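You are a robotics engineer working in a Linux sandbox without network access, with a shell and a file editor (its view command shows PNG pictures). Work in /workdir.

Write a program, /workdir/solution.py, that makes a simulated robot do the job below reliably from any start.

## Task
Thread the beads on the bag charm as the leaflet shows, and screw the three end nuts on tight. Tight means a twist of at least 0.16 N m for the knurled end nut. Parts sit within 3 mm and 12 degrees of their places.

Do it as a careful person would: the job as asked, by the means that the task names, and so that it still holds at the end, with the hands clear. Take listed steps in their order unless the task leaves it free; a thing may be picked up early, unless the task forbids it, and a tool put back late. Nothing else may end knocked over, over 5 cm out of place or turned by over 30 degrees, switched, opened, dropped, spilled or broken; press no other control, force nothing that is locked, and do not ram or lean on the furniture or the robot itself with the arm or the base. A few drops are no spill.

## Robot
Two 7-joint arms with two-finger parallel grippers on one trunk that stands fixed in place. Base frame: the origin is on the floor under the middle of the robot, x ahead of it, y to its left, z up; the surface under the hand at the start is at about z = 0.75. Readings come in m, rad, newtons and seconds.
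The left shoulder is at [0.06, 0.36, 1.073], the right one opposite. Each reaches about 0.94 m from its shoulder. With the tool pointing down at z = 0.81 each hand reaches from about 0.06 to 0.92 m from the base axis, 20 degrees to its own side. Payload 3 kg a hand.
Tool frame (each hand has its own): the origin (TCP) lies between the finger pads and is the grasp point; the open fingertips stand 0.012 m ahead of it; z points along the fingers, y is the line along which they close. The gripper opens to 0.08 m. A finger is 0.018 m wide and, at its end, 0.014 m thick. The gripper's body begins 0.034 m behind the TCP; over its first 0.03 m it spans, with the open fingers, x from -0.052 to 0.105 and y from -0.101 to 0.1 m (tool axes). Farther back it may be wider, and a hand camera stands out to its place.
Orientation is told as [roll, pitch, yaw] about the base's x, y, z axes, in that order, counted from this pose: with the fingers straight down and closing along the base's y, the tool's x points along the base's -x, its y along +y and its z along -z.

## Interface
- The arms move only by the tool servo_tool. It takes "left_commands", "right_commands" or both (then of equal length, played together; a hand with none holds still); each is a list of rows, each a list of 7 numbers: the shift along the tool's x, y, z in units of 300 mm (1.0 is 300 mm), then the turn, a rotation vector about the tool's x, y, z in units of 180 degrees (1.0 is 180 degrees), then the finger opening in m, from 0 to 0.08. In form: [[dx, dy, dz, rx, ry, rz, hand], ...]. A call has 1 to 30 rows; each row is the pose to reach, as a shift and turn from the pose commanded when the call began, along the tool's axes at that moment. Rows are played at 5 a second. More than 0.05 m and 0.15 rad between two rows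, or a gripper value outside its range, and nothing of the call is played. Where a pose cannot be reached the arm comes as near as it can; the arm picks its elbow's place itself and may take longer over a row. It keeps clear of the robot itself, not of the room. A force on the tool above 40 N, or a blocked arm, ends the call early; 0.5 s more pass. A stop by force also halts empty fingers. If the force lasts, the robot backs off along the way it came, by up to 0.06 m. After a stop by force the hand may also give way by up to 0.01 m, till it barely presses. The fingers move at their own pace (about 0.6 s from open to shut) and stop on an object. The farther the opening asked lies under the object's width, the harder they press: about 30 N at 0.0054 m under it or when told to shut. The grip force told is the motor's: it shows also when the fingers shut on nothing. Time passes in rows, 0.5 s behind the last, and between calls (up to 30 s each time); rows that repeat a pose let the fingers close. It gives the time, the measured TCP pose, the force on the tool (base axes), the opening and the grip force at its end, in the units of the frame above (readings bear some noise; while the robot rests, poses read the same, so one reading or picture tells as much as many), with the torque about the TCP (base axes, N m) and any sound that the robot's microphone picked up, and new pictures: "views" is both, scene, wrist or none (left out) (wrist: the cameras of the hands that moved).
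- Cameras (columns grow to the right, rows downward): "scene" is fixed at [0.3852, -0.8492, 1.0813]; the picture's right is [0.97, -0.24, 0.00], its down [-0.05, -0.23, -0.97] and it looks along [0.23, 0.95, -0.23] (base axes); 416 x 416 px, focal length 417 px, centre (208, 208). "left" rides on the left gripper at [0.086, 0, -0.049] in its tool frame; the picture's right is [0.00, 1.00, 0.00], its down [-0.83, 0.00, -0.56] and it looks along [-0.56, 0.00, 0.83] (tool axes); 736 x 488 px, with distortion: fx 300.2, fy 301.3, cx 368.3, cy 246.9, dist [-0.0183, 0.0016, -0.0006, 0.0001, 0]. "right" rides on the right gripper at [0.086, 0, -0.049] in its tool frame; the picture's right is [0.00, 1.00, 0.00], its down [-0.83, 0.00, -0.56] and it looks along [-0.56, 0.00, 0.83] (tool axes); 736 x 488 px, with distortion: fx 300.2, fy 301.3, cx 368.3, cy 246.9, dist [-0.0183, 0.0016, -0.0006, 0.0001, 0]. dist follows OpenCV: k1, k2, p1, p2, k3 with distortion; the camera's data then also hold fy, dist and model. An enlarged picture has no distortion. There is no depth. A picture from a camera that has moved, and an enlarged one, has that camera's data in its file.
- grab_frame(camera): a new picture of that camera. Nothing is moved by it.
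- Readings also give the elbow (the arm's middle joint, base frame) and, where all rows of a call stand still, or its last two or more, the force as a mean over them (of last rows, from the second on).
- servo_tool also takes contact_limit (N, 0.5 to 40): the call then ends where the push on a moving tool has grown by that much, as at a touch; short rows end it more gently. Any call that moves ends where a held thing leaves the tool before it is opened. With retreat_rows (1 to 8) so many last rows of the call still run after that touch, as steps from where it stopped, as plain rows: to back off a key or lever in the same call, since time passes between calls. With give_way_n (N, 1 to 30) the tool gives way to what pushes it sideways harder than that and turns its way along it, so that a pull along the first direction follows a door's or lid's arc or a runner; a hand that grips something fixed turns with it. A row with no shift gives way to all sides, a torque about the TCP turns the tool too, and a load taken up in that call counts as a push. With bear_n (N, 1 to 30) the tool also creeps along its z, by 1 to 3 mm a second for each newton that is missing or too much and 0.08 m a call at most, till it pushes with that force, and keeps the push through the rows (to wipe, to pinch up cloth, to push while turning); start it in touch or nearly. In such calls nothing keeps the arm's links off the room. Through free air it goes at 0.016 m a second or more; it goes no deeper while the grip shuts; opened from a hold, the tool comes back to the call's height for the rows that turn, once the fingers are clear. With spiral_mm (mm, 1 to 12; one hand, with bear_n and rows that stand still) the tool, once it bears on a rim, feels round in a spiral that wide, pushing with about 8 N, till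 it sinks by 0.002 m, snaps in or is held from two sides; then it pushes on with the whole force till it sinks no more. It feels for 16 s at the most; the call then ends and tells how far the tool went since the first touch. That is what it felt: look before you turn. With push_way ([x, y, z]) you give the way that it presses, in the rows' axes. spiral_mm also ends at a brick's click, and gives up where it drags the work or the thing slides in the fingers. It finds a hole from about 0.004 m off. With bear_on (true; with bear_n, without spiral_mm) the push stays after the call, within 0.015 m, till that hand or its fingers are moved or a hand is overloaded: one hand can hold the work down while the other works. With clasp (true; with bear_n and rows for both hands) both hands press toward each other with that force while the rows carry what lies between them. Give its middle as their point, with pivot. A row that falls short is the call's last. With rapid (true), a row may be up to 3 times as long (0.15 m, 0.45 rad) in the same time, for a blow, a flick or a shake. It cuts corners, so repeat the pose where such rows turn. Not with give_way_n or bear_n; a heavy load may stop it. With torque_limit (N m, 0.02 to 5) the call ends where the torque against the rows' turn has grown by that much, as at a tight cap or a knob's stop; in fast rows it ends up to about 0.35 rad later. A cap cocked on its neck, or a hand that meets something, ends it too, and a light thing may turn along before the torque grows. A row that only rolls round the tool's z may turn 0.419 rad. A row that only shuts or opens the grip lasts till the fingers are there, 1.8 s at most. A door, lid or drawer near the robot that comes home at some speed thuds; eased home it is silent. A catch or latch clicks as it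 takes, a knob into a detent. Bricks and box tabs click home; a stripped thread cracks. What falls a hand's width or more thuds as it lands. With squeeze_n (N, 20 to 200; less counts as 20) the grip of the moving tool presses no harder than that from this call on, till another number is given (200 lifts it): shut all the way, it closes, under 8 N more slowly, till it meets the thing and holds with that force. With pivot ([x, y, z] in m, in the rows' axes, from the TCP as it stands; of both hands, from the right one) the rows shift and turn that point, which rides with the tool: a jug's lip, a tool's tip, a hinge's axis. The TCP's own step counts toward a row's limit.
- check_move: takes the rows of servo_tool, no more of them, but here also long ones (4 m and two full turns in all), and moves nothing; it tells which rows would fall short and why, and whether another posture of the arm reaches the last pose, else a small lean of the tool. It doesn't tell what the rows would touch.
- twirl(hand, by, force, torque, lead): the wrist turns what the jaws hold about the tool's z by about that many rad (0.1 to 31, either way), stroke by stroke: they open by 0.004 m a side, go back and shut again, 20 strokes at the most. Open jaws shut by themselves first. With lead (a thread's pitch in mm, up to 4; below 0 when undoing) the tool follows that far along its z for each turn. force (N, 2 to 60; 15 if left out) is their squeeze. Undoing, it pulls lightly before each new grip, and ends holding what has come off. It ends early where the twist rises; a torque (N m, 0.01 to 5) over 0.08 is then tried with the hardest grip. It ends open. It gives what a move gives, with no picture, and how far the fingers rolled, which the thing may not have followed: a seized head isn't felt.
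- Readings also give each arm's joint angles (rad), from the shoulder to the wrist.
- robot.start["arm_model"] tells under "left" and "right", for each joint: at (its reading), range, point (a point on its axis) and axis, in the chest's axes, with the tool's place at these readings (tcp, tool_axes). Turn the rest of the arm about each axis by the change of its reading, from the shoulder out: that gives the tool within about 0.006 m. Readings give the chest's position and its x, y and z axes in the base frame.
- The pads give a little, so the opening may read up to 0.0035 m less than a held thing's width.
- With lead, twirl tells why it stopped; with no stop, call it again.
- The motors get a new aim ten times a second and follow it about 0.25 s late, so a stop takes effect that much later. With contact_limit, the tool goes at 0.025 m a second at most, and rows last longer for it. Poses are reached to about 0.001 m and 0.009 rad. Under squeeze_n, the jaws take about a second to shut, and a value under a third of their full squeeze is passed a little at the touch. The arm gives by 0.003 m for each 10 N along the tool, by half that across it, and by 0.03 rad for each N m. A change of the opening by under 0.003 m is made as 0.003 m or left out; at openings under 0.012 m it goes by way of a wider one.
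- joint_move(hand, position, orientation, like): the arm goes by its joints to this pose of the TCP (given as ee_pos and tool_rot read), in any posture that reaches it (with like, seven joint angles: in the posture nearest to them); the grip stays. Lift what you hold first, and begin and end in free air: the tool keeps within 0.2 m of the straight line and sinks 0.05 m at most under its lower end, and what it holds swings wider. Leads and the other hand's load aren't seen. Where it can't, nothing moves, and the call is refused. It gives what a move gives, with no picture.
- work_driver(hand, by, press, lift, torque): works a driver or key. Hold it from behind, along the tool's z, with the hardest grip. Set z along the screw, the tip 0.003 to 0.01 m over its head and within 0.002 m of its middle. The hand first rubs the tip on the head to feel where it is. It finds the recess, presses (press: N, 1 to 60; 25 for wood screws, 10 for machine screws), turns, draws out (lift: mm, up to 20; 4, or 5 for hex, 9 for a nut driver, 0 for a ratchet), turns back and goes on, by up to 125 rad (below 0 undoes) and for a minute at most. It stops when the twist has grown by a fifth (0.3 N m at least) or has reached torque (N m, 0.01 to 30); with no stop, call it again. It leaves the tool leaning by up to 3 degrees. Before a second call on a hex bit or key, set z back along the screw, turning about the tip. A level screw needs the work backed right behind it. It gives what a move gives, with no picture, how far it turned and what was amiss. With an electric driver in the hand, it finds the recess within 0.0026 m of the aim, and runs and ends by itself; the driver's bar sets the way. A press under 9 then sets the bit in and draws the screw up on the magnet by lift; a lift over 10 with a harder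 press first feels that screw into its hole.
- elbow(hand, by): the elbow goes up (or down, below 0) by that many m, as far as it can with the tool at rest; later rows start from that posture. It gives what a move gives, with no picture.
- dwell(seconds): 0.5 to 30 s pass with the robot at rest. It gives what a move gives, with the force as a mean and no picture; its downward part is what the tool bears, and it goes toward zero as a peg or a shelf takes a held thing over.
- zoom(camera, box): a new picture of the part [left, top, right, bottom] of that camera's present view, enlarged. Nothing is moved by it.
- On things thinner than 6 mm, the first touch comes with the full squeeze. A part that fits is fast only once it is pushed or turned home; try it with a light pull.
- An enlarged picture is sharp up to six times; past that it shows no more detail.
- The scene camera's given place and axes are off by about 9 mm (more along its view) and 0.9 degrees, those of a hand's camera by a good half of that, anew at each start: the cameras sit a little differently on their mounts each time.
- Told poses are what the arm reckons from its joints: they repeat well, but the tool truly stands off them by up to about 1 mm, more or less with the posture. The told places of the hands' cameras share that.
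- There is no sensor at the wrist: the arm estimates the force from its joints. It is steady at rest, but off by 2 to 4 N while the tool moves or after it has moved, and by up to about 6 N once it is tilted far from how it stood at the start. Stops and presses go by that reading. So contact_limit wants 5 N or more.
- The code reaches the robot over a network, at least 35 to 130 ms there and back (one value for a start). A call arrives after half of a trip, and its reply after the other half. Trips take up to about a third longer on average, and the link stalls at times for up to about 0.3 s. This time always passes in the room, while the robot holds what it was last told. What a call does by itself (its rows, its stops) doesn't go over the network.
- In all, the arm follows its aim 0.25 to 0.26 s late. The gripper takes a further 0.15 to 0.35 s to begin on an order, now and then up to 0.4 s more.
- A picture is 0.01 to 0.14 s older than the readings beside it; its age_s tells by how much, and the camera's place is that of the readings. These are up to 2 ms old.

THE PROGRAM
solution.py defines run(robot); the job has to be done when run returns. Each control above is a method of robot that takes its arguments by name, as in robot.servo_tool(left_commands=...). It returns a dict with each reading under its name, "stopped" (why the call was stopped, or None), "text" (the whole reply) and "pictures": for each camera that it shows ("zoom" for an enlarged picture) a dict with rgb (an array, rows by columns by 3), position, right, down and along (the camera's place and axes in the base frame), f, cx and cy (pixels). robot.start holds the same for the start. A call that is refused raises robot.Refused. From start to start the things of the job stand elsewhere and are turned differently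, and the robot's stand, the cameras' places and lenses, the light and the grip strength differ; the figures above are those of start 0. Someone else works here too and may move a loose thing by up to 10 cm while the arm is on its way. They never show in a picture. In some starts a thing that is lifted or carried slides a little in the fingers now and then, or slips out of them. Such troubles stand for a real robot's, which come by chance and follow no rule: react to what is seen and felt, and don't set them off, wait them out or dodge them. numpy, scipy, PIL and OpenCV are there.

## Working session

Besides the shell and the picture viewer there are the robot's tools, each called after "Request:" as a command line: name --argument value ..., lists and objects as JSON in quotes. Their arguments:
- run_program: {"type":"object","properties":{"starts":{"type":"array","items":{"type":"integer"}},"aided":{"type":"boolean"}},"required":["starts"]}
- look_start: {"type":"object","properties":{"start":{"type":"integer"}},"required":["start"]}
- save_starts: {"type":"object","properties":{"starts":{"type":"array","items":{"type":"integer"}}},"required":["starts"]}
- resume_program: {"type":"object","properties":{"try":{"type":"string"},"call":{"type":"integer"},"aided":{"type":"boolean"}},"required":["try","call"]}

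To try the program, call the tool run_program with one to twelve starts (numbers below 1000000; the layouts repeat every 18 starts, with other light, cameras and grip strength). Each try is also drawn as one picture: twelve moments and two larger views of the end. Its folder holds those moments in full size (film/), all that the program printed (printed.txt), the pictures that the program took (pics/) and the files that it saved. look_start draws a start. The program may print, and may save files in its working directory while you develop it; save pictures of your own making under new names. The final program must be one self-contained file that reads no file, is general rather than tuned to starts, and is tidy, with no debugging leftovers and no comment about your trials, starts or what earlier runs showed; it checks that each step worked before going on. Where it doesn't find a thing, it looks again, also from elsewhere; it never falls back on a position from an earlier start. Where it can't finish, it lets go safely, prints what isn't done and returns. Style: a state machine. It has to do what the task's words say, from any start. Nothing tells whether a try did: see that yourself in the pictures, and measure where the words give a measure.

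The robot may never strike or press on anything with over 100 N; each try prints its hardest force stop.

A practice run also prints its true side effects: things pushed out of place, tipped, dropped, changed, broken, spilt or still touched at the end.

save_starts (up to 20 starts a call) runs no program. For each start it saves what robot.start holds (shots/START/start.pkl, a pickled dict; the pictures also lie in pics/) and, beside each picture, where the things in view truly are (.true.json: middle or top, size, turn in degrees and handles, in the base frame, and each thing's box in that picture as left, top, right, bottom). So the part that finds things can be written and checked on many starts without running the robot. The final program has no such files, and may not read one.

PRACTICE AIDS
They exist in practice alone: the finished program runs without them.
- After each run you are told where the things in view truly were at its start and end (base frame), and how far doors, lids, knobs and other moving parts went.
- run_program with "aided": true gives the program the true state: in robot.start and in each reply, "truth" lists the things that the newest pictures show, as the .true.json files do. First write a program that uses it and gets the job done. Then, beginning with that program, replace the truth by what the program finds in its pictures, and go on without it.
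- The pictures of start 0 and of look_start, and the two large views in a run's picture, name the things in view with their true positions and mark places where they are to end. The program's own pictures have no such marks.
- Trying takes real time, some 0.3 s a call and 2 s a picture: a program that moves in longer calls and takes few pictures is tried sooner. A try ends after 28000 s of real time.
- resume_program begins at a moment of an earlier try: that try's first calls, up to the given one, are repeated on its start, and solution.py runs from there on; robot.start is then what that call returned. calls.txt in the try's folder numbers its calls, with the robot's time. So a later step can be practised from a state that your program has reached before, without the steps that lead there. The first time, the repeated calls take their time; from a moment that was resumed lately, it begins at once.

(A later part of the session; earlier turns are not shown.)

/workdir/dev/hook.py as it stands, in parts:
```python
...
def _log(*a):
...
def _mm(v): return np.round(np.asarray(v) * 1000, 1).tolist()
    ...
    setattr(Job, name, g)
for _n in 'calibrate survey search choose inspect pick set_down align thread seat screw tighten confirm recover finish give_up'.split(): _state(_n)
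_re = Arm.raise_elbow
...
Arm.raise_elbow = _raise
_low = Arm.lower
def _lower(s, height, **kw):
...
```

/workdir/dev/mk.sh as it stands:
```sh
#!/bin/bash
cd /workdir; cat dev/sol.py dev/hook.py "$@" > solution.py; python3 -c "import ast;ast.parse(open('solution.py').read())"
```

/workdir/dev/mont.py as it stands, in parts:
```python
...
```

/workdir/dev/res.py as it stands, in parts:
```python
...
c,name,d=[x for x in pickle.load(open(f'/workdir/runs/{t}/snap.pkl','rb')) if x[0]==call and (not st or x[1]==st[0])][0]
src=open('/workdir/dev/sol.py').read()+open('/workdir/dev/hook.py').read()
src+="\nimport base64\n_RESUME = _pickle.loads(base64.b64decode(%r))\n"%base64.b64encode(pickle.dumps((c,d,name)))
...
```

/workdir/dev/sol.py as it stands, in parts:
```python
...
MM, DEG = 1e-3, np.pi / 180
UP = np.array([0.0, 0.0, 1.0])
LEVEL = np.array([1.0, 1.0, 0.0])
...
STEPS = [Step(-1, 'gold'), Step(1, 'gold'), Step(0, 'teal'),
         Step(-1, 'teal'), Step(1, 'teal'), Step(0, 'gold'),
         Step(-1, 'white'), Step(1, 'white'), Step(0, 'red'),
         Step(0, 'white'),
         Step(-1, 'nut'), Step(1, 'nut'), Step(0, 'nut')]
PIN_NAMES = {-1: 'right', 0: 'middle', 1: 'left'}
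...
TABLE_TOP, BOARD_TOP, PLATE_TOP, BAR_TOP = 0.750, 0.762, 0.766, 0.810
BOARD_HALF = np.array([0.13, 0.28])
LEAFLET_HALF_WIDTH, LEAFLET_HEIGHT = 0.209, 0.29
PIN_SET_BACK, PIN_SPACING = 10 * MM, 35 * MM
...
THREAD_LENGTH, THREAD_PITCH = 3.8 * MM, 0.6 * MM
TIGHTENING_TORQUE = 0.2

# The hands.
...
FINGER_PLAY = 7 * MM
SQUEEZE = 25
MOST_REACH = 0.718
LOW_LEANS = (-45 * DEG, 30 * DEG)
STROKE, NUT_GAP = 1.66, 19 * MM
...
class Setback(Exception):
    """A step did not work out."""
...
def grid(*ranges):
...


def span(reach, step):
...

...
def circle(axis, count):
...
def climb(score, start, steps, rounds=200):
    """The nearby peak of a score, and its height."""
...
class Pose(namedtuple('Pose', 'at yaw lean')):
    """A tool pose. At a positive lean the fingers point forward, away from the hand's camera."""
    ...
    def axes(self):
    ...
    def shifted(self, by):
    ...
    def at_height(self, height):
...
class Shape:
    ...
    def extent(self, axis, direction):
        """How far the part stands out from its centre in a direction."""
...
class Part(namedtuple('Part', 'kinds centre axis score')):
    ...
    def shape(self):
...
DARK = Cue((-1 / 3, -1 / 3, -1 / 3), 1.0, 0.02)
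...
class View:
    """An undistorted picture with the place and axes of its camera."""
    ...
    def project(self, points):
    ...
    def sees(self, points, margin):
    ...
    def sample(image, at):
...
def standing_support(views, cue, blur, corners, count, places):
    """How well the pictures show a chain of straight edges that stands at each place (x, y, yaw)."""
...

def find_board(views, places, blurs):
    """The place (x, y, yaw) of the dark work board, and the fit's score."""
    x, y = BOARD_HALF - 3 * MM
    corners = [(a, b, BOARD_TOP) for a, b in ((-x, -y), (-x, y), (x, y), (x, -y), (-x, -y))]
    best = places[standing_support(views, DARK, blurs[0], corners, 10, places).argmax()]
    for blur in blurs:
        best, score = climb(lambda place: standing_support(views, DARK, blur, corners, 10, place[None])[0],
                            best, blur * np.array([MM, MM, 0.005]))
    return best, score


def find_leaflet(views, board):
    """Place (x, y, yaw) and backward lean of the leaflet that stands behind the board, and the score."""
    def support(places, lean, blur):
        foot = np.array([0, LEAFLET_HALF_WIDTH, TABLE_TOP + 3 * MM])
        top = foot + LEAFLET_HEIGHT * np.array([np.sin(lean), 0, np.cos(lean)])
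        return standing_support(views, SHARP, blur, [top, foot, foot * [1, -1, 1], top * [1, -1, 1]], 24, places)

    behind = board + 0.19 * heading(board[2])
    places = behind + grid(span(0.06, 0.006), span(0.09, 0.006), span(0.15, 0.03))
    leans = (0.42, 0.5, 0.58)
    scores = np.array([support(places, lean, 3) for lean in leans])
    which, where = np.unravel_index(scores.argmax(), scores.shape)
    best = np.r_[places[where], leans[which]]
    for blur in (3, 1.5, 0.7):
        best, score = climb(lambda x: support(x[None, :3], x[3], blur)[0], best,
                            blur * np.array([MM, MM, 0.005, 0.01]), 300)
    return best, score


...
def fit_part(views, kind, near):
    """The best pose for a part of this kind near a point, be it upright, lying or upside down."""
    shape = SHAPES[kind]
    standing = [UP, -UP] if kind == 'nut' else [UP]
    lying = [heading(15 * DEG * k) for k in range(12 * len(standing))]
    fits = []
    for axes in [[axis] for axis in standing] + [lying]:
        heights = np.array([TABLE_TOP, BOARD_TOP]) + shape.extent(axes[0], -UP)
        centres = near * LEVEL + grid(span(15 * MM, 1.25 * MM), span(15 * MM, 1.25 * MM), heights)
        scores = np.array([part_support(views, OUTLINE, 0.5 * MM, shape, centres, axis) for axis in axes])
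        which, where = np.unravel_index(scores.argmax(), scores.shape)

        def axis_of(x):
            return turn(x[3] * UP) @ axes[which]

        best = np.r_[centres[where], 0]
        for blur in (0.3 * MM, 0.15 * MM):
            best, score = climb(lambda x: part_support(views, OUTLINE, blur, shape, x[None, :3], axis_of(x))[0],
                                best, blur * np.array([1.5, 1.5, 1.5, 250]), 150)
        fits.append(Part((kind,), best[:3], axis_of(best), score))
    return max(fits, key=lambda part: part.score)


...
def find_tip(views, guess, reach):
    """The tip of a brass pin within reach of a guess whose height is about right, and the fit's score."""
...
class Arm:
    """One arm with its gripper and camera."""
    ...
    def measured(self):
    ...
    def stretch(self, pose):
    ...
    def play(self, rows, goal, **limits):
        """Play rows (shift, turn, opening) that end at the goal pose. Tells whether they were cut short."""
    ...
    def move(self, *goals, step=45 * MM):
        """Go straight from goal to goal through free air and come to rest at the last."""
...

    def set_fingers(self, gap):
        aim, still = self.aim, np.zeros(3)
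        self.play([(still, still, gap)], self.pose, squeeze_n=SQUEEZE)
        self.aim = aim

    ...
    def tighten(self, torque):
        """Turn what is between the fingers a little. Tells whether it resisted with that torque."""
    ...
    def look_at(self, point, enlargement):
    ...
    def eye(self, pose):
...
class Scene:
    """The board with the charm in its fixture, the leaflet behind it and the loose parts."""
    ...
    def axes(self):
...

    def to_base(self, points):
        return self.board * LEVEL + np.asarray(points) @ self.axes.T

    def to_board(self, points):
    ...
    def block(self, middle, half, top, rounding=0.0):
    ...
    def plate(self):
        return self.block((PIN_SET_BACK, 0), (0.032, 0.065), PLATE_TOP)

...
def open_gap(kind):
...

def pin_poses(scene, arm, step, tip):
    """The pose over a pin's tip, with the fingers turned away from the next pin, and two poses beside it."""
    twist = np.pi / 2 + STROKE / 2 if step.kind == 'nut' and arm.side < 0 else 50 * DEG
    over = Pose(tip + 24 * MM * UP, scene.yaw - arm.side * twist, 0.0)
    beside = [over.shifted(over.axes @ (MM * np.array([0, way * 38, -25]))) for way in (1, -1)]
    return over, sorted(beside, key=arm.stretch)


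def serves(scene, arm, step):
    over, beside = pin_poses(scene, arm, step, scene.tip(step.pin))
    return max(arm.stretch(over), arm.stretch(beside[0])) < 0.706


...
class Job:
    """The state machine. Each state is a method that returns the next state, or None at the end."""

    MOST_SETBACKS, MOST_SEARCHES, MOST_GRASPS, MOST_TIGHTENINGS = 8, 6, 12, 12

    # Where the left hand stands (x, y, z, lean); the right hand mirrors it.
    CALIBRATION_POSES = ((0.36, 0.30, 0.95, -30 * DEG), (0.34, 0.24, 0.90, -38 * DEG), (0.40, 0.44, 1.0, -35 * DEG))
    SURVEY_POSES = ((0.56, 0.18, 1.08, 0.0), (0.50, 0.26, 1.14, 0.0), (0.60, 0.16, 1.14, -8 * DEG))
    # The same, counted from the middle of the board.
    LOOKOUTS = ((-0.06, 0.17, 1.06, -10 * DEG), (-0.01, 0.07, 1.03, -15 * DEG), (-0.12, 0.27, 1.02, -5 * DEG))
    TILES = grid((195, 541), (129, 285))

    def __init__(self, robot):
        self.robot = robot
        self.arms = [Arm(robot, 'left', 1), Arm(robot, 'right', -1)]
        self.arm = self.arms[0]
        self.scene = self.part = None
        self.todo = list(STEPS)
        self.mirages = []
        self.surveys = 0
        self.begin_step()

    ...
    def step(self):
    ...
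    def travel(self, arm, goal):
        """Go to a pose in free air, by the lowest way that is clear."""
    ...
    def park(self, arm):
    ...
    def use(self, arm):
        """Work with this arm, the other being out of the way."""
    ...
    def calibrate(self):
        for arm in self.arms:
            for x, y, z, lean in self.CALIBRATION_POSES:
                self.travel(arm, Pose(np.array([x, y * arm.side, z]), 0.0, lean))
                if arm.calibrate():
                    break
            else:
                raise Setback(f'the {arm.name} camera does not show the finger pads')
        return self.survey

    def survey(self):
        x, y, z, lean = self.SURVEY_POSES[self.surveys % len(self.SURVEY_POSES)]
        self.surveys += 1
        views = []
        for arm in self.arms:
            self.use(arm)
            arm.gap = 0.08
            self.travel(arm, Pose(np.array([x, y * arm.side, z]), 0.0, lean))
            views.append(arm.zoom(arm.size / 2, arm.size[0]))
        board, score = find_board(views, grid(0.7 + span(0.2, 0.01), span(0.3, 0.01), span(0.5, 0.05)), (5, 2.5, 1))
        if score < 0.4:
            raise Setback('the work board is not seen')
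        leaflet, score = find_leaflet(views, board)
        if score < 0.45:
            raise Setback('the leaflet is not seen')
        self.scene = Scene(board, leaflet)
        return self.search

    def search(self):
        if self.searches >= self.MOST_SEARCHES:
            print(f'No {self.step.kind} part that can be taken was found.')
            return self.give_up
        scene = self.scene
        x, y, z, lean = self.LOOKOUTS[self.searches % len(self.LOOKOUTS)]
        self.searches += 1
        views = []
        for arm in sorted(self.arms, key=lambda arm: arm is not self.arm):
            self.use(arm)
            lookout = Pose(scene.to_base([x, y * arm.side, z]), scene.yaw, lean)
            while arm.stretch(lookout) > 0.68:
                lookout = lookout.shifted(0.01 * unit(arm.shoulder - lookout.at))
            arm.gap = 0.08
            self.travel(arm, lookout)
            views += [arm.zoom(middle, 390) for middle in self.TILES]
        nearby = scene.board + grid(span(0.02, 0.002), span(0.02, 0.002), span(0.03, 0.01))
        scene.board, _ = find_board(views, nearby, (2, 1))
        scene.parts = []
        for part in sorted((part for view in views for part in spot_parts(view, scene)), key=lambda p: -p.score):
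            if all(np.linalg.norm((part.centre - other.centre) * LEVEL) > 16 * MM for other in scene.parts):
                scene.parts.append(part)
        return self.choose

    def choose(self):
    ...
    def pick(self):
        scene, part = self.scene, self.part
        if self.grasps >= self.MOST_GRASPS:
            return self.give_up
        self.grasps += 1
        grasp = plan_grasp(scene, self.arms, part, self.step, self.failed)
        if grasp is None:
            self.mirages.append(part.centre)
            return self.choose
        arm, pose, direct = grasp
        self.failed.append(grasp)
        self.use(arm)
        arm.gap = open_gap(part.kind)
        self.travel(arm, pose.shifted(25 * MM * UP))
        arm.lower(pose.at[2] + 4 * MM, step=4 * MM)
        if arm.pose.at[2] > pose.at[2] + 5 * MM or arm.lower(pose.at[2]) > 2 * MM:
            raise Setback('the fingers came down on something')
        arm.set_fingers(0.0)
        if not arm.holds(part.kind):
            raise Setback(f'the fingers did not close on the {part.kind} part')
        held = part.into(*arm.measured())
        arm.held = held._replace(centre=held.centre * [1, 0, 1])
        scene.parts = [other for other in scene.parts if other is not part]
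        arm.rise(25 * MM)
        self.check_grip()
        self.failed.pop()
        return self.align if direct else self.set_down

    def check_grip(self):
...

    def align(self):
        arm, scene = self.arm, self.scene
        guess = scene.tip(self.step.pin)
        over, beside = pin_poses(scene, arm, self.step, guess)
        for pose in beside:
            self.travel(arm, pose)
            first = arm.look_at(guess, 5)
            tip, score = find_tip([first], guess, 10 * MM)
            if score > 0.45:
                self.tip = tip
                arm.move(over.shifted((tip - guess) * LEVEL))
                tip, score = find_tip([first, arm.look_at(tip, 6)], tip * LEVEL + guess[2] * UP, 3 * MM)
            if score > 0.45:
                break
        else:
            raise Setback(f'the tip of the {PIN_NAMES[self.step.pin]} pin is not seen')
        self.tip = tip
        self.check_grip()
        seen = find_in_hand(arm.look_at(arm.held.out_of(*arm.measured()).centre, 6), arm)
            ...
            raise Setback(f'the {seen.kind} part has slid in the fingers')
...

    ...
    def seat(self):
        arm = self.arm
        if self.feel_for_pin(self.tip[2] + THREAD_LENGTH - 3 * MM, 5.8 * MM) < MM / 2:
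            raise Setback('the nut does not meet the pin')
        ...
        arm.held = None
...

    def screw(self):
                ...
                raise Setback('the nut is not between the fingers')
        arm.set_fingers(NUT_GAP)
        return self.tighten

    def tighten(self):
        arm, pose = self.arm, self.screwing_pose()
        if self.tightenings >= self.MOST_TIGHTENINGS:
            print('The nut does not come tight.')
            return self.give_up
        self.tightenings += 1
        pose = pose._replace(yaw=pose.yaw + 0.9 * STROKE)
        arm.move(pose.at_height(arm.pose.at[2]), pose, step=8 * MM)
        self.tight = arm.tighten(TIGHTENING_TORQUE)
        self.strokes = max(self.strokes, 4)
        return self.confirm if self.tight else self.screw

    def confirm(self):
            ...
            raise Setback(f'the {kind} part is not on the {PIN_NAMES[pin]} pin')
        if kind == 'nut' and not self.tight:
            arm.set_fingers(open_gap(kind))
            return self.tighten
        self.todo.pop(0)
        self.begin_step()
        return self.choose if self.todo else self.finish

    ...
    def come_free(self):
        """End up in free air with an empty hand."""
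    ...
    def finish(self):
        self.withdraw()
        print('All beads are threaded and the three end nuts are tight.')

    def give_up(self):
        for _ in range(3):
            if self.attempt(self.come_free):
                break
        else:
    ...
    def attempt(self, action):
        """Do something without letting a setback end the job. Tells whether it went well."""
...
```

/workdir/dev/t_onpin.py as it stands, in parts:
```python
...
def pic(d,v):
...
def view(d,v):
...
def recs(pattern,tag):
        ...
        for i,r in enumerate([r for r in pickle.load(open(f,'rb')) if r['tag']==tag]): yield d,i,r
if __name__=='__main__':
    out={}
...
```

```bash
cd /workdir; for s in 18 22; do grep -n -m1 "SETBACK" runs/020_start$s/log.txt | cut -d: -f1 | { read n; sed -n "$((n-5)),$((n+10))p" runs/020_start$s/log.txt | grep -v "found\|board\|^.* [A-Z]* *$" | cut -c1-190; }; echo; done; s=30;  grep -n -m1 "SETBACK.*does not go" runs/020_start$s/log.txt | cut -d: -f1 | { read n; sed -n "$((n-18)),$((n+22))p" runs/020_start$s/log.txt | grep -v "found\|board\|reply" | cut -c1-190; }
```

```text
  71.6 #52    part gold [634.8, 41.5, 767.1] axis [0.0, 0.0, 1.0] score 1.13 moved [4.6, -0.9, -1.9] bottom 761.6 TRUE gold tilt 0 err [-0.2, 0.5, 0.1]
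  71.6 #52    grasp right [634.8, 41.5, 774.9] yaw 135 lean 0 direct in tool [0.0, 0.0, 7.8] room 2.4 stretch 0.620
  76.1 #54    lower left 0.5 miss [-0.0, -0.4, -0.5] F [-0.3, -1.3, 0.5] gap 0.0216
  77.7 #55    lower left 2.3 miss [0.1, -0.5, 0.0] F [0.0, -1.9, 4.4] gap 0.0216
  77.7 #55    SETBACK the fingers came down on something
  82.0 #58    elbow right [0.3301, -0.2479, 1.218] -> [0.318, -0.229, 1.224] tool moved [0.0, 0.0, 0.1] took 1.1
  93.5 #70 CHOOSE (1, 'gold')  real 135
 101.0 #74    part gold [634.8, 42.8, 767.3] axis [0.0, 0.0, 1.0] score 1.21 moved [4.9, 0.5, -1.7] bottom 761.8 TRUE gold tilt 0 err [-0.2, 1.8, 0.3]
 101.0 #74    grasp right [634.8, 42.8, 775.1] yaw 135 lean 0 direct in tool [0.0, 0.0, 7.8] room 3.6 stretch 0.621

  76.4 #52    part gold [739.4, 141.1, 767.2] axis [0.0, 0.0, 1.0] score 1.18 moved [3.3, 1.1, -1.8] bottom 761.7 TRUE gold tilt 0 err [0.4, 0.1, 0.2]
  76.4 #52    grasp left [739.4, 141.1, 775.0] yaw 30 lean 0 direct in tool [0.0, 0.0, 7.8] room 4.4 stretch 0.633
  81.0 #54    lower left 0.1 miss [0.3, -0.0, -0.1] F [0.4, -0.8, 0.9] gap 0.0213
  82.7 #55    lower left 2.4 miss [-0.1, 0.0, -0.0] F [-0.7, 0.3, 4.3] gap 0.0213
  82.7 #55    SETBACK the fingers came down on something
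  95.1 #68 CHOOSE (1, 'gold')  real 135
 107.6 #74    part gold [738.2, 143.5, 768.2] axis [0.0, 0.0, 1.0] score 1.26 moved [2.1, 3.6, -0.8] bottom 762.7 TRUE gold tilt 0 err [-0.8, 2.5, 1.2]
 107.6 #74    grasp left [738.2, 143.5, 776.0] yaw -150 lean 0 direct in tool [0.0, 0.0, 7.8] room 3.3 stretch 0.631
 114.0 #76    lower left 0.4 miss [-0.0, 0.4, -0.4] F [0.0, -0.2, 2.1] gap 0.022

 551.8 #325    grasp right [578.9, -0.3, 777.9] yaw 30 lean 0 direct in tool [0.0, 0.0, 8.0] room 4.7 stretch 0.550
 557.1 #327    lower left -0.9 miss [-0.1, -0.2, 0.9] F [-0.2, -1.8, 2.5] gap 0.0221
 558.7 #328    lower left 0.0 miss [-0.1, 0.1, -0.0] F [-0.4, -1.6, 2.3] gap 0.0221
 561.6 #330 ALIGN  right 
 562.8 #331    elbow right [0.2991, -0.258, 1.2709] -> [0.283, -0.2341, 1.276] tool moved [0.1, 0.2, 0.2] took 1.2
 569.6 #336    tip 2 [658.8, 35.2, 852.3] 0.80 TRUE err tool [-1.0, 0.7, 1.7]
 569.6 #337    in hand nut [0.1, 0.5, 7.8] axis [0.0, -0.0, -1.0] score 0.33 expected [0.2, -0.0, 8.0] [0.0, -0.0, -1.0] gap 0.0139 TRUE nut tilt 0 err [1.2, -0.7, 0.8]
 569.6 #337 SEAT   
 573.6 #339    lower left 6.3 miss [0.9, -0.2, -0.0] F [0.9, -1.0, 2.2] gap 0.0134
 578.6 #342    lower left 6.5 miss [0.5, -1.1, 0.0] F [-0.3, 0.0, 2.1] gap 0.0132
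 583.3 #345    lower left 6.9 miss [0.4, -0.2, -0.0] F [0.9, -1.5, 2.3] gap 0.0132
 588.4 #348    lower left 6.6 miss [-0.1, -0.8, 0.0] F [-0.3, -0.6, 2.0] gap 0.0132
 593.3 #351    lower left 7.6 miss [0.6, -0.4, 0.0] F [3.4, -2.5, 2.4] gap 0.0132
 594.9 #352    SETBACK the nut part does not go onto the pin
 594.9 #352 RECOVER   
 596.5 #353 SET_DOWN   
 596.5 #353    set down [649.4, 126.6, 777.1] yaw 120 lean 0
 597.6 #354    elbow right [0.3178, -0.264, 1.2482] -> [0.3061, -0.2459, 1.2549] tool moved [0.2, 0.0, 0.4] took 1.1
 602.0 #356    lower left -0.4 miss [0.4, 0.0, 0.4] F [-0.1, -0.9, 1.6] gap 0.0132
 604.1 #357    lower left 2.3 miss [-0.2, -0.2, -0.0] F [-0.7, -2.6, 6.2] gap 0.0132
 607.2 #359 SEARCH   
 608.1 #360    elbow right [0.3201, -0.1821, 1.1589] -> [0.3201, -0.1821, 1.1589] tool moved [0.1, 0.1, 0.1] took 0.9
 620.3 #372 CHOOSE (1, 'nut')  real 1424
 620.3 #372 INSPECT   
 626.9 #376    part nut [648.0, 130.4, 769.5] axis [0.0, 0.0, 1.0] score 0.91 moved [0.3, -0.3, 0.5] bottom 762.5 TRUE nut tilt 0 err [1.0, 0.4, 0.5]
 626.9 #376 PICK   
 626.9 #376    grasp left [648.0, 130.4, 777.5] yaw -45 lean 0 direct in tool [0.0, 0.0, 8.0] room 19.7 stretch 0.550
 632.0 #378    lower left -0.3 miss [-0.3, -0.2, 0.3] F [-1.6, 0.7, 1.4] gap 0.0235
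 633.6 #379    lower left 0.1 miss [-0.3, -0.1, -0.1] F [-0.8, 0.4, 1.9] gap 0.0235
 636.4 #381 ALIGN  left 
 640.4 #385    tip 2 [660.3, 36.2, 854.3] 0.83 TRUE err tool [0.8, 1.0, -0.3]
 640.4 #386    in hand nut [0.2, 0.5, 7.8] axis [-0.09, 0.01, -1.0] score 0.40 expected [0.3, -0.0, 8.0] [0.0, 0.01, -1.0] gap 0.0142 TRUE nut tilt 0 err [0.8, 0.1, 0.2]
 640.4 #386 SEAT   
 644.7 #388    lower left 3.4 miss [-0.3, -0.3, -0.0] F [-3.0, 1.0, 7.4] gap 0.0139
```

```bash
cd /workdir; python3 - <<'E'
import glob,re,numpy as np
for f in sorted(glob.glob('runs/020_*/log.txt')):
    B=[np.array(eval(m)) for m in re.findall(r' board (\[.*?\])',open(f).read())]
    t=np.round(B[1][:2]/50)*50
    print(f[9:-8],t,' '.join(str((b-[*t,0]).round(1).tolist()) for b in B[:5]))
E
cat > dev/t_plate.py <<'E'
from t_onpin import *
from mont import mont
ims=[]
for s,bd in ((18,(0.65,-0.05)),(22,(0.7,0.05))):
    d=f'/workdir/runs/020_start{s}'
    r=[r for dd,i,r in recs(f'020_start{s}','part')][1]
    sc=Scene(np.array([*bd,0.]),None)
    for v in r['views']:
        im=cv2.imread(pic(d,v)); V=view(d,v)
        for z in (BOARD_TOP,PLATE_TOP):
            pts=sc.to_base([[0.01+a*0.032,b*0.065,z] for a,b in ((-1,-1),(-1,1),(1,1),(1,-1))])
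            P=np.concatenate([np.linspace(pts[k],pts[(k+1)%4],60) for k in range(4)])
            for p in V.project(P): cv2.circle(im,tuple(int(x) for x in p),1,(0,255,0),-1)
        ims.append(cv2.resize(im,(490,325)))
cv2.imwrite('/workdir/dev/v1.png',np.vstack([np.hstack(ims[:2]),np.hstack(ims[2:])]))
E
cd dev; python3 t_plate.py
```

```text
start18 [650. -50.] [-10.7, 0.2, 4.0] [-3.7, 0.4, 1.7] [-3.8, 0.3, 2.5] [-3.8, 0.2, 1.9]
start20 [650. 100.] [-0.5, 0.5, -0.6] [-0.8, 0.1, -0.2]
start22 [700.  50.] [-10.2, 0.3, 0.2] [-2.0, 0.0, -1.1] [-1.9, -0.1, -0.4] [-1.9, 0.0, 1.1]
start24 [650.  -0.] [-0.5, 0.1, 1.3] [-1.0, -0.1, 0.6] [-1.1, 0.0, 0.1]
start26 [700.   0.] [-10.0, 0.2, -1.8] [-0.8, 0.7, 3.9] [-0.9, 0.5, 1.4]
start27 [750. 100.] [-11.0, 0.8, -1.2] [-2.5, 0.5, -1.0] [-2.1, 0.2, 0.2]
start28 [750. 100.] [-14.0, -0.1, -6.6] [-3.0, 0.2, 2.9] [-2.4, 0.3, 1.2]
start29 [700. 100.] [-0.5, 1.8, 3.5] [-0.5, 1.0, 3.5]
start30 [650.   0.] [0.2, 1.8, 0.9] [0.2, 1.6, 3.7] [0.0, 1.6, 3.6] [0.0, 1.4, 4.0] [0.1, 2.7, 2.8]
start31 [650.  50.] [-9.7, 1.6, 1.0] [-2.1, 1.2, 0.1] [-1.8, 1.2, 1.0]
start32 [750.  -0.] [-13.5, -1.0, -5.3] [-5.1, -0.6, 0.5]
start34 [700. 100.] [-11.7, 0.8, -1.4] [-0.8, 0.1, -0.1] [-0.7, 0.4, 0.0]
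```

View /workdir/dev/v1.png

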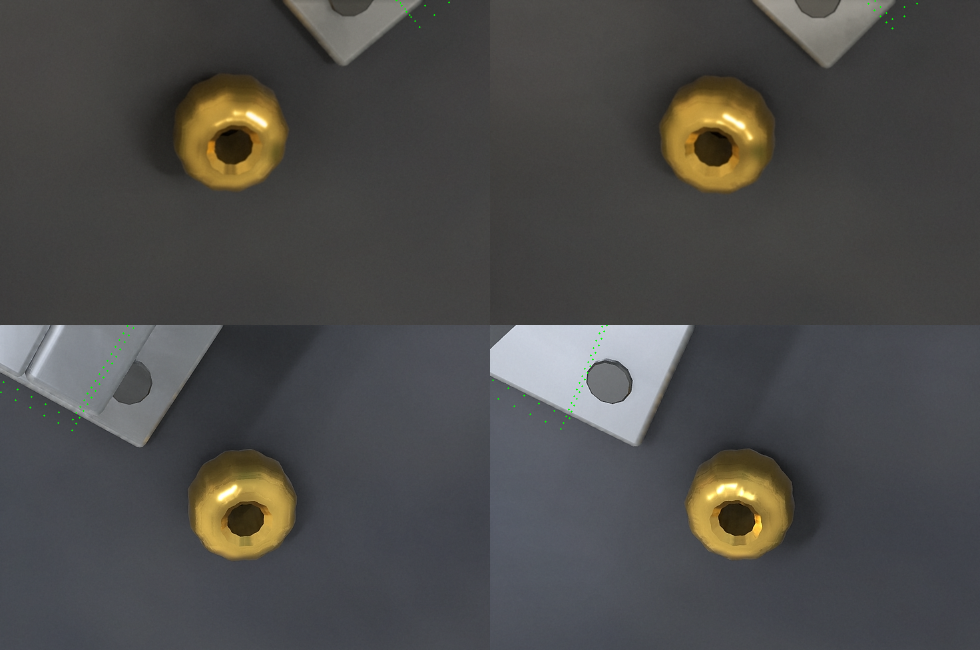

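```bash
cd /workdir/dev; cat > t_plate2.py <<'E'
from t_onpin import *
for s,bd,px in ((18,(0.65,-0.05),[(343,65),(827-490,67)]),(22,(0.7,0.05),[(143,445-325),(636-490,444-325)])):
    d=f'/workdir/runs/020_start{s}'
    r=[r for dd,i,r in recs(f'020_start{s}','part')][1]
    for v,p in zip(r['views'],px):
        V=view(d,v); k=V.rgb.shape[1]/490
        ray=V.axes@np.r_[(np.array(p)*k-V.middle)/V.focal,1]
        for z in (0.765,):
            print(s,((V.eye+ray*(z-V.eye[2])/ray[2])[:2]-bd)*1000, 'bead err',(np.array(r['result'][1])*1000).round(1))
# overhead views of the fixture
d='/workdir/runs/020_start22'
r=[r for dd,i,r in recs('020_start22','board')][1]
ims=[]
for v in r['views']:
    V=view(d,v); c=V.project(np.array([0.71,0.05,0.77]))
    if V.sees(np.array([0.71,0.05,0.77]),90):
        im=cv2.imread(pic(d,v))
        sc=Scene(np.array([0.7,0.05,0.]),None)
        g=sc.to_base(grid(span(0.06,0.00025),span(0.1,0.00025),[0.765]))+[0.01,0,0]
        o=View.sample(im.astype(np.float32),V.project(g)).reshape(481,801,3)[::-1,::-1].astype(np.uint8).copy()
        for k in range(0,801,40): o[::6,k]=(0,255,0)
        for k in range(0,481,40): o[k,::6]=(0,255,0)
        ims.append(o)
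print(len(ims)); cv2.imwrite('v1.png',np.hstack(ims[:2]))
E
python3 t_plate2.py
```

```text
18 [-19.64224007  75.11137181] bead err [634.8  41.5 767.1]
18 [-19.76634188  75.05035291] bead err [634.8  41.5 767.1]
22 [39.35604136 74.99378867] bead err [739.4 141.1 767.2]
22 [39.48840206 74.82216149] bead err [739.4 141.1 767.2]
2
```

View /workdir/dev/v1.png

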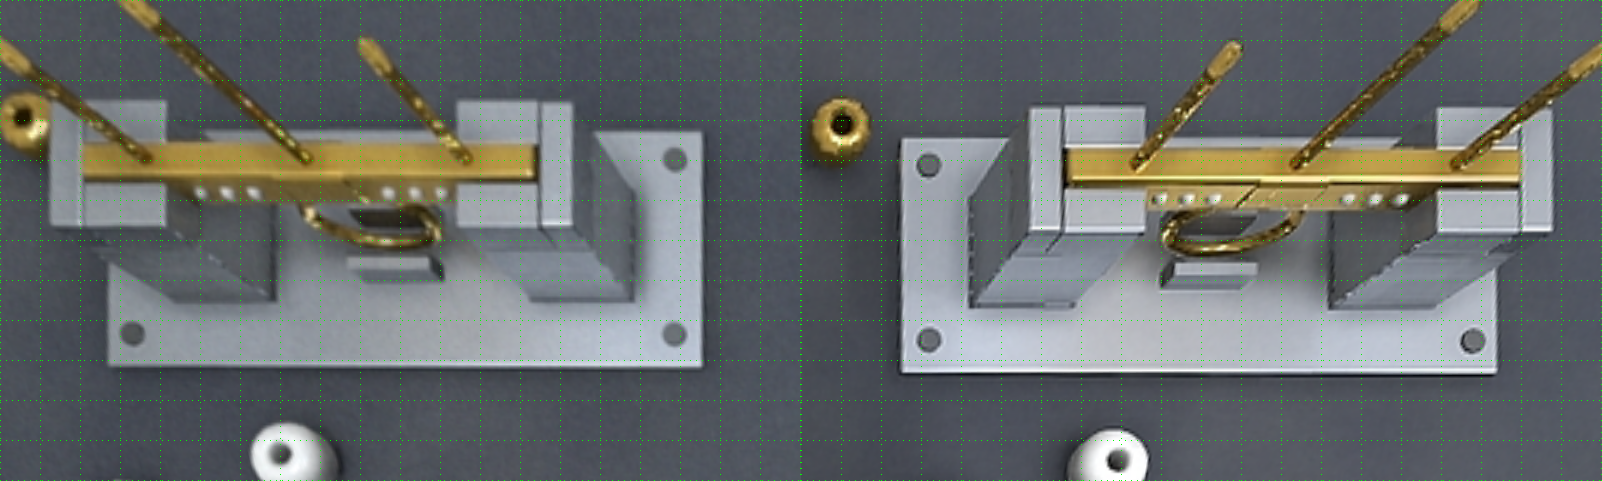

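```bash
cd /workdir; python3 - <<'E'
s=open('dev/sol.py').read()
def rep(a,b):
    global s
    assert s.count(a)==1,(s.count(a),a)
    s=s.replace(a,b)
rep("BOARD_HALF = np.array([0.13, 0.28])","BOARD_HALF, PLATE_HALF = np.array([0.13, 0.28]), np.array([0.03, 0.075])")
rep("self.block((PIN_SET_BACK, 0), (0.032, 0.065), PLATE_TOP)","self.block((PIN_SET_BACK, 0), PLATE_HALF + MM / 2, PLATE_TOP)")
a=s.index("def find_board("); b=s.index("def find_leaflet(")
s=s[:a]+'''def find_board(views, places, blurs):
    """The place (x, y, yaw) of the dark work board with the fixture's bright plate on it, and the score."""
    signs = np.array([(-1, -1), (-1, 1), (1, 1), (1, -1), (-1, -1)])
    board = [(*corner, BOARD_TOP) for corner in signs * (BOARD_HALF - 3 * MM)]
    plate = [(x + PIN_SET_BACK, y, PLATE_TOP - MM) for x, y in signs[::-1] * PLATE_HALF]

    def support(some, blur):
        return np.mean([standing_support(views, DARK, blur, corners, 10, some) for corners in (board, plate)], axis=0)

    best = places[support(places, blurs[0]).argmax()]
    for blur in blurs:
        best, score = climb(lambda place: support(place[None], blur)[0], best, blur * np.array([MM, MM, 0.005]))
    return best, score


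'''+s[b:]
open('dev/sol.py','w').write(s)
E
cd dev; cat > t_board.py <<'E'
from t_onpin import *
from multiprocessing import Pool
import time
def one(d):
    R=[r for dd,i,r in recs(d.split('/')[-1],'board')][:2]
    t=np.r_[np.round(R[1]['result'][0][:2]/0.05)*0.05,0]
    t0=time.time()
    a,sa=find_board([view(d,v) for v in R[0]['views']],grid(0.7 + span(0.2, 0.01), span(0.3, 0.01), span(0.5, 0.05)), (5, 2.5, 1))
    t1=time.time()
    b,sb=find_board([view(d,v) for v in R[1]['views']],a + grid(span(0.02, 0.002), span(0.02, 0.002), span(0.03, 0.01)), (2, 1))
    return f"{d[-12:]} {((a-t)*1000).round(1)} {sa:.2f} {((b-t)*1000).round(1)} {sb:.2f} {t1-t0:.1f}s"
if __name__=='__main__':
    with Pool(4) as p: print('\n'.join(p.map(one,sorted(glob.glob('/workdir/runs/020_*')+glob.glob('/workdir/runs/016_*')))))
E
python3 t_board.py
```

```text
s/016_start0 [-7.   0.1  4.8] 0.44 [-1.7  0.9  5.4] 0.13 2.6s
s/016_start1 [-3.8 -0.9 -0.8] 0.62 [-3.2 -0.6 -2.1] 0.23 1.5s
/016_start10 [-4.6  0.9  2. ] 0.58 [-3.7  0.8  0.4] 0.23 2.2s
/016_start13 [-8.6  1.4 -2.4] 0.43 [-8.5  0.7 -2.3] 0.17 2.2s
/016_start14 [1.5 1.1 4. ] 0.61 [1.1 0.4 1.2] 0.23 1.3s
/016_start15 [-4.2 -0.4  4.2] 0.49 [ 0.8  0.2 -2.5] 0.19 1.9s
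/016_start17 [-1.8  0.6 -0.6] 0.65 [-2.4  0.2 -0.1] 0.26 2.6s
s/016_start3 [-2.3  2.1  2. ] 0.59 [-2.4  1.5  1.6] 0.21 2.2s
s/016_start4 [-2.1  0.8  1.2] 0.59 [-2.3  0.7  1.7] 0.25 2.0s
s/016_start5 [-1.7  1.4  2.4] 0.57 [-1.   1.   1.5] 0.23 2.4s
s/016_start7 [-1.8  1.1  2.6] 0.60 [-1.4  1.5  1.8] 0.23 2.1s
s/016_start9 [-2.3  0.9  1.6] 0.60 [-1.7  0.8 -1. ] 0.24 2.1s
/020_start18 [-4.   0.4  1.8] 0.58 [-4.1  0.4  2.3] 0.23 2.1s
/020_start20 [-1.   0.1 -1.4] 0.69 [-1.2  0.1  0.2] 0.29 2.0s
/020_start22 [-2.3 -0.2 -1.6] 0.57 [-2.3 -0.1 -1.2] 0.23 2.0s
/020_start24 [-1. -0.  1.] 0.67 [-1.3 -0.   1. ] 0.24 2.2s
/020_start26 [-1.1  0.   0.1] 0.56 [-1.3  0.4  2. ] 0.18 2.2s
/020_start27 [-3.3  0.2  0.6] 0.60 [-2.8  0.4 -0.5] 0.26 1.5s
/020_start28 [-5.  -0.3  0.2] 0.52 [-3.5  0.2  2.8] 0.19 2.5s
/020_start29 [-0.7  1.4  3.2] 0.62 [-0.9  0.9  2.5] 0.25 1.8s
/020_start30 [-1.   1.5 -0.2] 0.56 [-0.1  1.5  3.3] 0.19 2.2s
/020_start31 [-2.6  1.4  2.7] 0.62 [-2.9  1.2 -0.5] 0.22 1.4s
/020_start32 [-6.9 -1.3  1.3] 0.47 [ 0.9 -0.7 -0.1] 0.18 1.0s
/020_start34 [-1.   0.1 -2.6] 0.52 [-0.9 -0.  -1.3] 0.20 0.9s
```

```bash
cd /workdir; python3 - <<'E'
s=open('dev/sol.py').read()
def rep(a,b):
    global s
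    assert s.count(a)==1,(s.count(a),a)
    s=s.replace(a,b)
rep("""TIGHTENING_TORQUE = 0.2
""","""# Torques (N m) to tighten with, one after the other: weak fingers slip before the first ones are reached.
TORQUES = (0.2, 0.185, 0.17, 0.17, 0.165, 0.165, 0.16, 0.16, 0.16, 0.16, 0.16, 0.16)
""")
rep("SQUEEZE = 25\n","SQUEEZE, FULL_SQUEEZE = 25, 200\n")
rep("""    def set_fingers(self, gap):
        aim, still = self.aim, np.zeros(3)
        self.play([(still, still, gap)], self.pose, squeeze_n=SQUEEZE)
""","""    def set_fingers(self, gap, squeeze=SQUEEZE):
        aim, still = self.aim, np.zeros(3)
        self.play([(still, still, gap)], self.pose, squeeze_n=squeeze)
""")
rep("""        arm.set_fingers(NUT_GAP)
        return self.tighten
""","""        return self.tighten
""")
rep("""        if self.tightenings >= self.MOST_TIGHTENINGS:
            print('The nut does not come tight.')
            return self.give_up
        self.tightenings += 1
        pose = pose._replace(yaw=pose.yaw + 0.9 * STROKE)
        arm.move(pose.at_height(arm.pose.at[2]), pose, step=8 * MM)
        self.tight = arm.tighten(TIGHTENING_TORQUE)
""","""        if self.tightenings >= len(TORQUES):
            print(f'The nut on the {PIN_NAMES[self.step.pin]} pin does not come tight.')
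            self.unfinished.append(self.step)
            self.come_free()
            return self.advance
        arm.set_fingers(open_gap('nut'), FULL_SQUEEZE)
        pose = pose._replace(yaw=pose.yaw + 0.9 * STROKE)
        arm.move(pose.at_height(arm.pose.at[2]), pose, step=8 * MM)
        self.tightenings += 1
        self.tight = arm.tighten(TORQUES[self.tightenings - 1])
""")
rep("""        if kind == 'nut' and not self.tight:
            arm.set_fingers(open_gap(kind))
            return self.tighten
        self.todo.pop(0)
""","""        return self.tighten if kind == 'nut' and not self.tight else self.advance

    def advance(self):
        self.todo.pop(0)
""")
rep("MOST_SETBACKS, MOST_SEARCHES, MOST_GRASPS, MOST_TIGHTENINGS = 8, 6, 12, 12","MOST_SETBACKS, MOST_SEARCHES, MOST_GRASPS = 10, 8, 14")
rep("        self.todo = list(STEPS)\n","        self.todo, self.unfinished = list(STEPS), []\n")
rep("""        self.withdraw()
        print('All beads are threaded and the three end nuts are tight.')
""","""        for arm in self.arms:
            self.attempt(lambda: self.park(arm))
        undone = [f'{kind} on the {PIN_NAMES[pin]} pin' for pin, kind in self.unfinished + self.todo]
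        print('Not done: ' + ', '.join(undone) if undone else 'All beads are threaded and the end nuts are tight.')
""")
rep("""        self.withdraw()
        print('Not done: ' + ', '.join(f'{kind} on the {PIN_NAMES[pin]} pin' for pin, kind in self.todo))

    def withdraw(self):
        for arm in self.arms:
            self.attempt(lambda: self.park(arm))
""","""        return self.finish
""")
rep("self.tip[2] + THREAD_LENGTH - 3 * MM, 5.8 * MM)","self.tip[2] + THREAD_LENGTH - 3 * MM, 7.2 * MM)")
# locate
rep("""        if score < 0.4:
            raise Setback('the work board is not seen')""","""        if score < 0.3:
            raise Setback('the work board is not seen')""")
rep("""        self.scene = Scene(board, leaflet)
        return self.search
""","""        self.scene = Scene(board, leaflet)
        return self.locate

    def locate(self):
        self.use(min(self.arms, key=lambda arm: arm.stretch(pin_poses(self.scene, arm, self.step)[0])))
        self.arm.gap = 15 * MM
        self.reach_over_tip()
        return self.search

    def reach_over_tip(self):
        \"\"\"Measure the tip of this step's pin from two sides and end with the hand over it.\"\"\"
        arm, scene, pin = self.arm, self.scene, self.step.pin
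        guess = scene.tip(pin)
        over, beside = pin_poses(scene, arm, self.step)
        for pose in beside:
            self.travel(arm, pose)
            first = arm.look_at(guess, 5)
            tip, score = find_tip([first], guess, 14 * MM)
            if score > 0.45:
                self.tip = tip if arm.held else None
                arm.move(over.shifted((tip - guess) * LEVEL))
                tip, score = find_tip([first, arm.look_at(tip, 6)], tip * LEVEL + guess[2] * UP, 3 * MM)
            if score > 0.45:
                scene.shift((tip - guess) * LEVEL)
                return tip
        raise Setback(f'the tip of the {PIN_NAMES[pin]} pin is not seen')
""")
rep("""        nearby = scene.board + grid(span(0.02, 0.002), span(0.02, 0.002), span(0.03, 0.01))
        scene.board, _ = find_board(views, nearby, (2, 1))
""","")
a=s.index("    def align(self):"); b=s.index("        self.check_grip()\n        seen =")
s=s[:a]+"""    def align(self):
        arm = self.arm
        self.tip = self.reach_over_tip()
"""+s[b:]
rep("""def pin_poses(scene, arm, step, tip):""","""def pin_poses(scene, arm, step):""")
rep("over = Pose(tip + 24 * MM * UP,","over = Pose(scene.tip(step.pin) + 24 * MM * UP,")
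rep("pin_poses(scene, arm, step, scene.tip(step.pin))","pin_poses(scene, arm, step)")
rep("""    def to_base(self, points):""","""    def shift(self, by):
        \"\"\"Correct the places that were found from afar by what a close look has shown.\"\"\"
        self.board, self.leaflet = self.board + by, self.leaflet + np.r_[by, 0]

    def to_base(self, points):""")
rep("""def find_board(views, places, blurs):""","""def find_board(views):""")
rep("""    best = places[support(places, blurs[0]).argmax()]
    for blur in blurs:
""","""    places = grid(0.7 + span(0.2, 0.01), span(0.3, 0.01), span(0.5, 0.05))
    best = places[support(places, 5).argmax()]
    for blur in (5, 2.5, 1):
""")
rep("find_board(views, grid(0.7 + span(0.2, 0.01), span(0.3, 0.01), span(0.5, 0.05)), (5, 2.5, 1))","find_board(views)")
open('dev/sol.py','w').write(s)
h=open('dev/hook.py').read()
h=h.replace("calibrate survey search","calibrate survey locate search")
h=h.replace("_low = Arm.lower","""_tg = Arm.tighten
def _tighten(s, torque):
    r = _tg(s, torque); _log('   torque', torque, r); return r
Arm.tighten = _tighten
_st = Arm.stroke
def _stroke(s, goal, gap):
    _st(s, goal, gap)
    if _S['job'].strokes == 20: _log('   grip', s.reading[s.name + '_grip_force'], 'gap', s.opening)
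Arm.stroke = _stroke
_low = Arm.lower""")
open('dev/hook.py','w').write(h)
E
grep -n "pin_poses" dev/*.py | grep -v sol_016; timeout 550 python3 dev/t_plan.py 2>&1 | tail -30 | cut -c1-220
```

```text
dev/sol.py:838:def pin_poses(scene, arm, step):
dev/sol.py:847:    over, beside = pin_poses(scene, arm, step)
dev/sol.py:1040:        self.use(min(self.arms, key=lambda arm: arm.stretch(pin_poses(self.scene, arm, self.step)[0])))
dev/sol.py:1049:        over, beside = pin_poses(scene, arm, self.step)
0 [ 0.65 -0.05] 0.2s serve ['lr', 'lr', 'lr'] g_(185,211) NOVIEW | g_(185,211) NOGRASP | wL_(-13,296) r y90 l25 x1.3 z7.6 r4.1 s0.705 >l-45 | g(-15,91) r y135 l0 x0.0 z7.8 r1.1 s0.620 D
1 [0.75 0.05] 0.3s serve ['l', 'l', 'l'] t(25,-93) r y105 l5 x-5.3 z8.5 r4.0 s0.697 >l5 | g(82,113) l y-15 l0 x0.0 z7.8 r4.0 s0.715 D | r(111,-122) r y0 l25 x2.6 z8.0 r14.9 s0.702 >l25 | w_(-139,-78) r y0 l-5 x-4.6 z6.6 
2 [0.65 0.1 ] 0.3s serve ['lr', 'lr', 'lr'] t_(144,-229) r y0 l10 x2.5 z8.3 r3.7 s0.660 >l10 | g_(145,172) l y0 l15 x2.5 z9.3 r4.2 s0.616 >l15
3 [0.65 0.  ] 0.2s serve ['lr', 'lr', 'lr'] gL_(147,143) l y0 l15 x0.1 z8.0 r4.2 s0.643 >l15
4 [0.7  0.05] 0.4s serve ['lr', 'lr', 'lr'] g(39,91) l y30 l5 x4.7 z8.1 r4.2 s0.624 >l5 | tL_(149,-227) r y0 l25 x-0.7 z8.0 r4.3 s0.659 >l-45 | w(-45,25) r y15 l20 x3.9 z7.7 r4.5 s0.602 >l20 | w_(-140,-188) r y0 l-5 x-4.
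5 [0.75 0.05] 0.1s serve ['l', 'l', 'l'] t(30,-144) r y45 l0 x0.0 z7.3 r10.8 s0.686 >l0 | t(-78,-247) r y45 l0 x0.0 z7.3 r6.4 s0.553 >l0 | r(32,-188) r y45 l0 x0.0 z5.8 r10.7 s0.673 >l0 | g(-36,-263) r y45 l0 x0.0 z7.8 r
6 [0.65 0.  ] 0.2s serve ['lr', 'lr', 'lr'] wL_(-20,295) l y-90 l-40 x-3.4 z7.1 r2.1 s0.534 >l30 | wL_(-166,151) l y0 l25 x0.4 z8.0 r17.1 s0.345 >l-45 | t_(146,141) l y0 l15 x1.4 z9.1 r4.2 s0.644 >l15
7 [0.75 0.15] 0.2s serve ['l', 'l', 'l'] t(104,-148) l y-210 l-35 x-5.0 z8.9 r4.7 s0.702 >l-35 | w_(-144,181) l y0 l0 x0.0 z6.3 r3.3 s0.470 D | t(11,-262) r y45 l0 x0.0 z7.3 r44.3 s0.662 >l0 | r(87,-187) r y30 l20 x1.8 z
8 [0.7 0. ] 0.3s serve ['lr', 'lr', 'lr'] t(122,-83) r y15 l10 x4.5 z8.0 r21.1 s0.699 >l10 | w(-37,44) l y-15 l25 x3.7 z8.0 r4.7 s0.535 >l25
9 [0.75 0.1 ] 0.2s serve ['l', 'l', 'l'] t(121,-227) r y15 l20 x5.1 z8.3 r4.7 s0.704 >l20 | t_(-16,-290) r y90 l-10 x-4.5 z8.0 r3.5 s0.624 >l-10 | g(119,216) l y-30 l10 x4.5 z8.5 r13.2 s0.702 >l10 | r(120,-184) r y45 l30
10 [0.75 0.1 ] 0.3s serve ['l', 'l', 'l'] g(-6,91) l y75 l0 x5.0 z7.8 r3.8 s0.624 >l0 | t(26,-226) r y45 l0 x0.0 z7.3 r12.6 s0.671 >l0 | t(56,-267) r y45 l0 x0.0 z7.3 r12.6 s0.689 >l0 | g_(145,174) l y-180 l-30 x-5.3 z9.
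11 [0.7 0.1] 0.2s serve ['lr', 'l', 'l'] r(93,-105) r y15 l10 x0.3 z7.2 r4.9 s0.700 >l10
12 [0.65 0.  ] 0.2s serve ['lr', 'lr', 'lr'] 
13 [0.65 0.05] 0.2s serve ['lr', 'lr', 'lr'] wL_(68,296) l y-90 l-40 x-2.6 z7.8 r2.1 s0.603 >l30
14 [0.75 0.  ] 0.3s serve ['r', 'lr', 'l'] g(91,100) l y-135 l-25 x-5.3 z9.0 r6.1 s0.711 >l-25 | t(83,-89) r y0 l10 x4.5 z8.0 r14.0 s0.709 >l10 | wL_(-158,100) l y0 l25 x0.4 z8.0 r16.0 s0.456 >l-45 | g(100,136) l y15 l15
15 [0.75 0.  ] 0.4s serve ['r', 'lr', 'l'] g(101,201) l y-45 l10 x4.5 z8.5 r29.7 s0.700 >l10 | t(99,-249) r y45 l0 x0.0 z7.3 r5.2 s0.715 D | g_(139,88) l y-180 l-30 x-6.1 z8.6 r0.9 s0.718 >l-30 | r(89,-208) r y45 l0 x0.0
16 [0.7 0.1] 0.2s serve ['lr', 'l', 'l'] r(109,-113) r y15 l15 x0.0 z7.9 r6.4 s0.696 >l15
17 [0.65 0.1 ] 0.2s serve ['lr', 'lr', 'lr'] g_(141,139) l y0 l10 x4.5 z8.5 r3.6 s0.633 >l10 | tL_(145,-210) r y0 l25 x2.1 z6.8 r4.1 s0.631 >l-45
```

```bash
cd /workdir; grep -n "leaflet" runs/020_start18/log.txt runs/016_start0/log.txt | cut -c1-150; grep -A12 "CHOOSE (0, 'gold')" runs/020_start18/log.txt | grep -v "lower\|elbow" | cut -c1-190; sed -n 15,32p dev/t_plan.py | cut -c1-220
```

```text
runs/020_start18/log.txt:6:  23.8 #16    leaflet [808.1, -103.8, 66.3, 528.5] 0.86
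runs/016_start0/log.txt:6:  21.6 #16    leaflet [813.1, -102.4, 66.6, 533.1] 0.78
 249.6 #171 CHOOSE (0, 'gold')  real 339
 249.6 #171 INSPECT   
 259.6 #176    part gold [834.4, 161.2, 754.3] axis [0.0, 0.0, 1.0] score 1.10 moved [12.6, 0.7, -2.7] bottom 748.8 TRUE gold tilt 0 err [-0.6, 0.2, -0.7]
 259.6 #176 PICK   
 259.6 #176    grasp left [835.8, 159.8, 764.4] yaw -45 lean 20 staged in tool [5.3, -0.0, 8.8] room 7.5 stretch 0.671
 269.2 #181 SET_DOWN   
 269.2 #181    set down [746.7, 149.0, 777.7] yaw -60 lean 20
 278.4 #186 INSPECT   
 281.8 #190    part gold [746.7, 151.2, 767.0] axis [0.0, 0.0, 1.0] score 1.26 moved [0.6, 1.0, -0.5] bottom 761.5 TRUE gold tilt 0 err [0.7, 1.2, -0.0]
        if kind:
            c=np.array(k[1]); d=c-b; ax=UP
            if t.get('tilt'): ax=np.array([1.,0,0]) if abs(d[0])-0.13>abs(d[1])-0.28 else np.array([0,1.,0])
            c[2]=(0.75 if c[2]<0.763 else 0.762)+SHAPES[kind].extent(ax,-UP)
            sc.parts.append(Part((kind,),c,ax,1))
    r=Rb(); r.start=pickle.load(open(f'shots/{s}/start.pkl','rb'))
    arms=[Arm(r,'left',1),Arm(r,'right',-1)]
    for a in arms: a.pose=a.home
    return sc,arms
if __name__=='__main__':
  for s in map(int,sys.argv[1:]) if sys.argv[1:] else range(18):
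    sc,arms=layout(s); out=[]; t0=time.time()
    for p in sc.parts:
        step=Step(0 if p.kind=='red' else int(np.sign(p.centre[1]-sc.board[1]) or 1),p.kind)
        g=plan_grasp(sc,arms,p,step,[]); v=plan_views(sc,arms,p,g)
        d=np.round(sc.to_board(p.centre)[:2]*1000).astype(int); tag=f"{p.kind[0]}{'L' if p.lying else ''}{'_' if p.bottom<0.755 else ''}({d[0]},{d[1]})"
        if v is None: out.append(tag+' NOVIEW')
        if g is None: out.append(tag+' NOGRASP'); continue
```

```bash
cd /workdir; python3 - <<'E'
s=open('dev/sol.py').read()
a="heights = np.array([TABLE_TOP, BOARD_TOP]) + shape.extent(axes[0], -UP)"
assert a in s
s=s.replace(a,"heights = np.array([TABLE_TOP, BOARD_TOP, PLATE_TOP]) + shape.extent(axes[0], -UP)")
open('dev/sol.py','w').write(s)
E
cat > dev/x_drop.py <<'E'

# practice only: the program itself opens the fingers now and then, to exercise the recovery
def _prepare(job):
    rng = np.random.default_rng(int(abs(job.arms[0].mount.eye[0]) * 1e7 + job.arms[0].mount.focal * 1000))
    follow = Arm.follow
    def f(s, poses, **kw):
        if s.held is not None and _S.get('state') == 'align' and not kw and rng.random() < (0.3 if s.held.kind == 'nut' else 0.12):
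            k = int(rng.integers(2, len(poses) + 1))
            follow(s, poses[:k]); _log('   DROP', s.held.kind, 'at', _mm(job.scene.to_board(s.measured()[0])))
            s.set_fingers(s.opening + 4 * MM); s.set_fingers(0.0)
            raise Setback('practice drop')
        return follow(s, poses, **kw)
    Arm.follow = f
E
dev/mk.sh dev/x_drop.py
```

```text
(no output)
```

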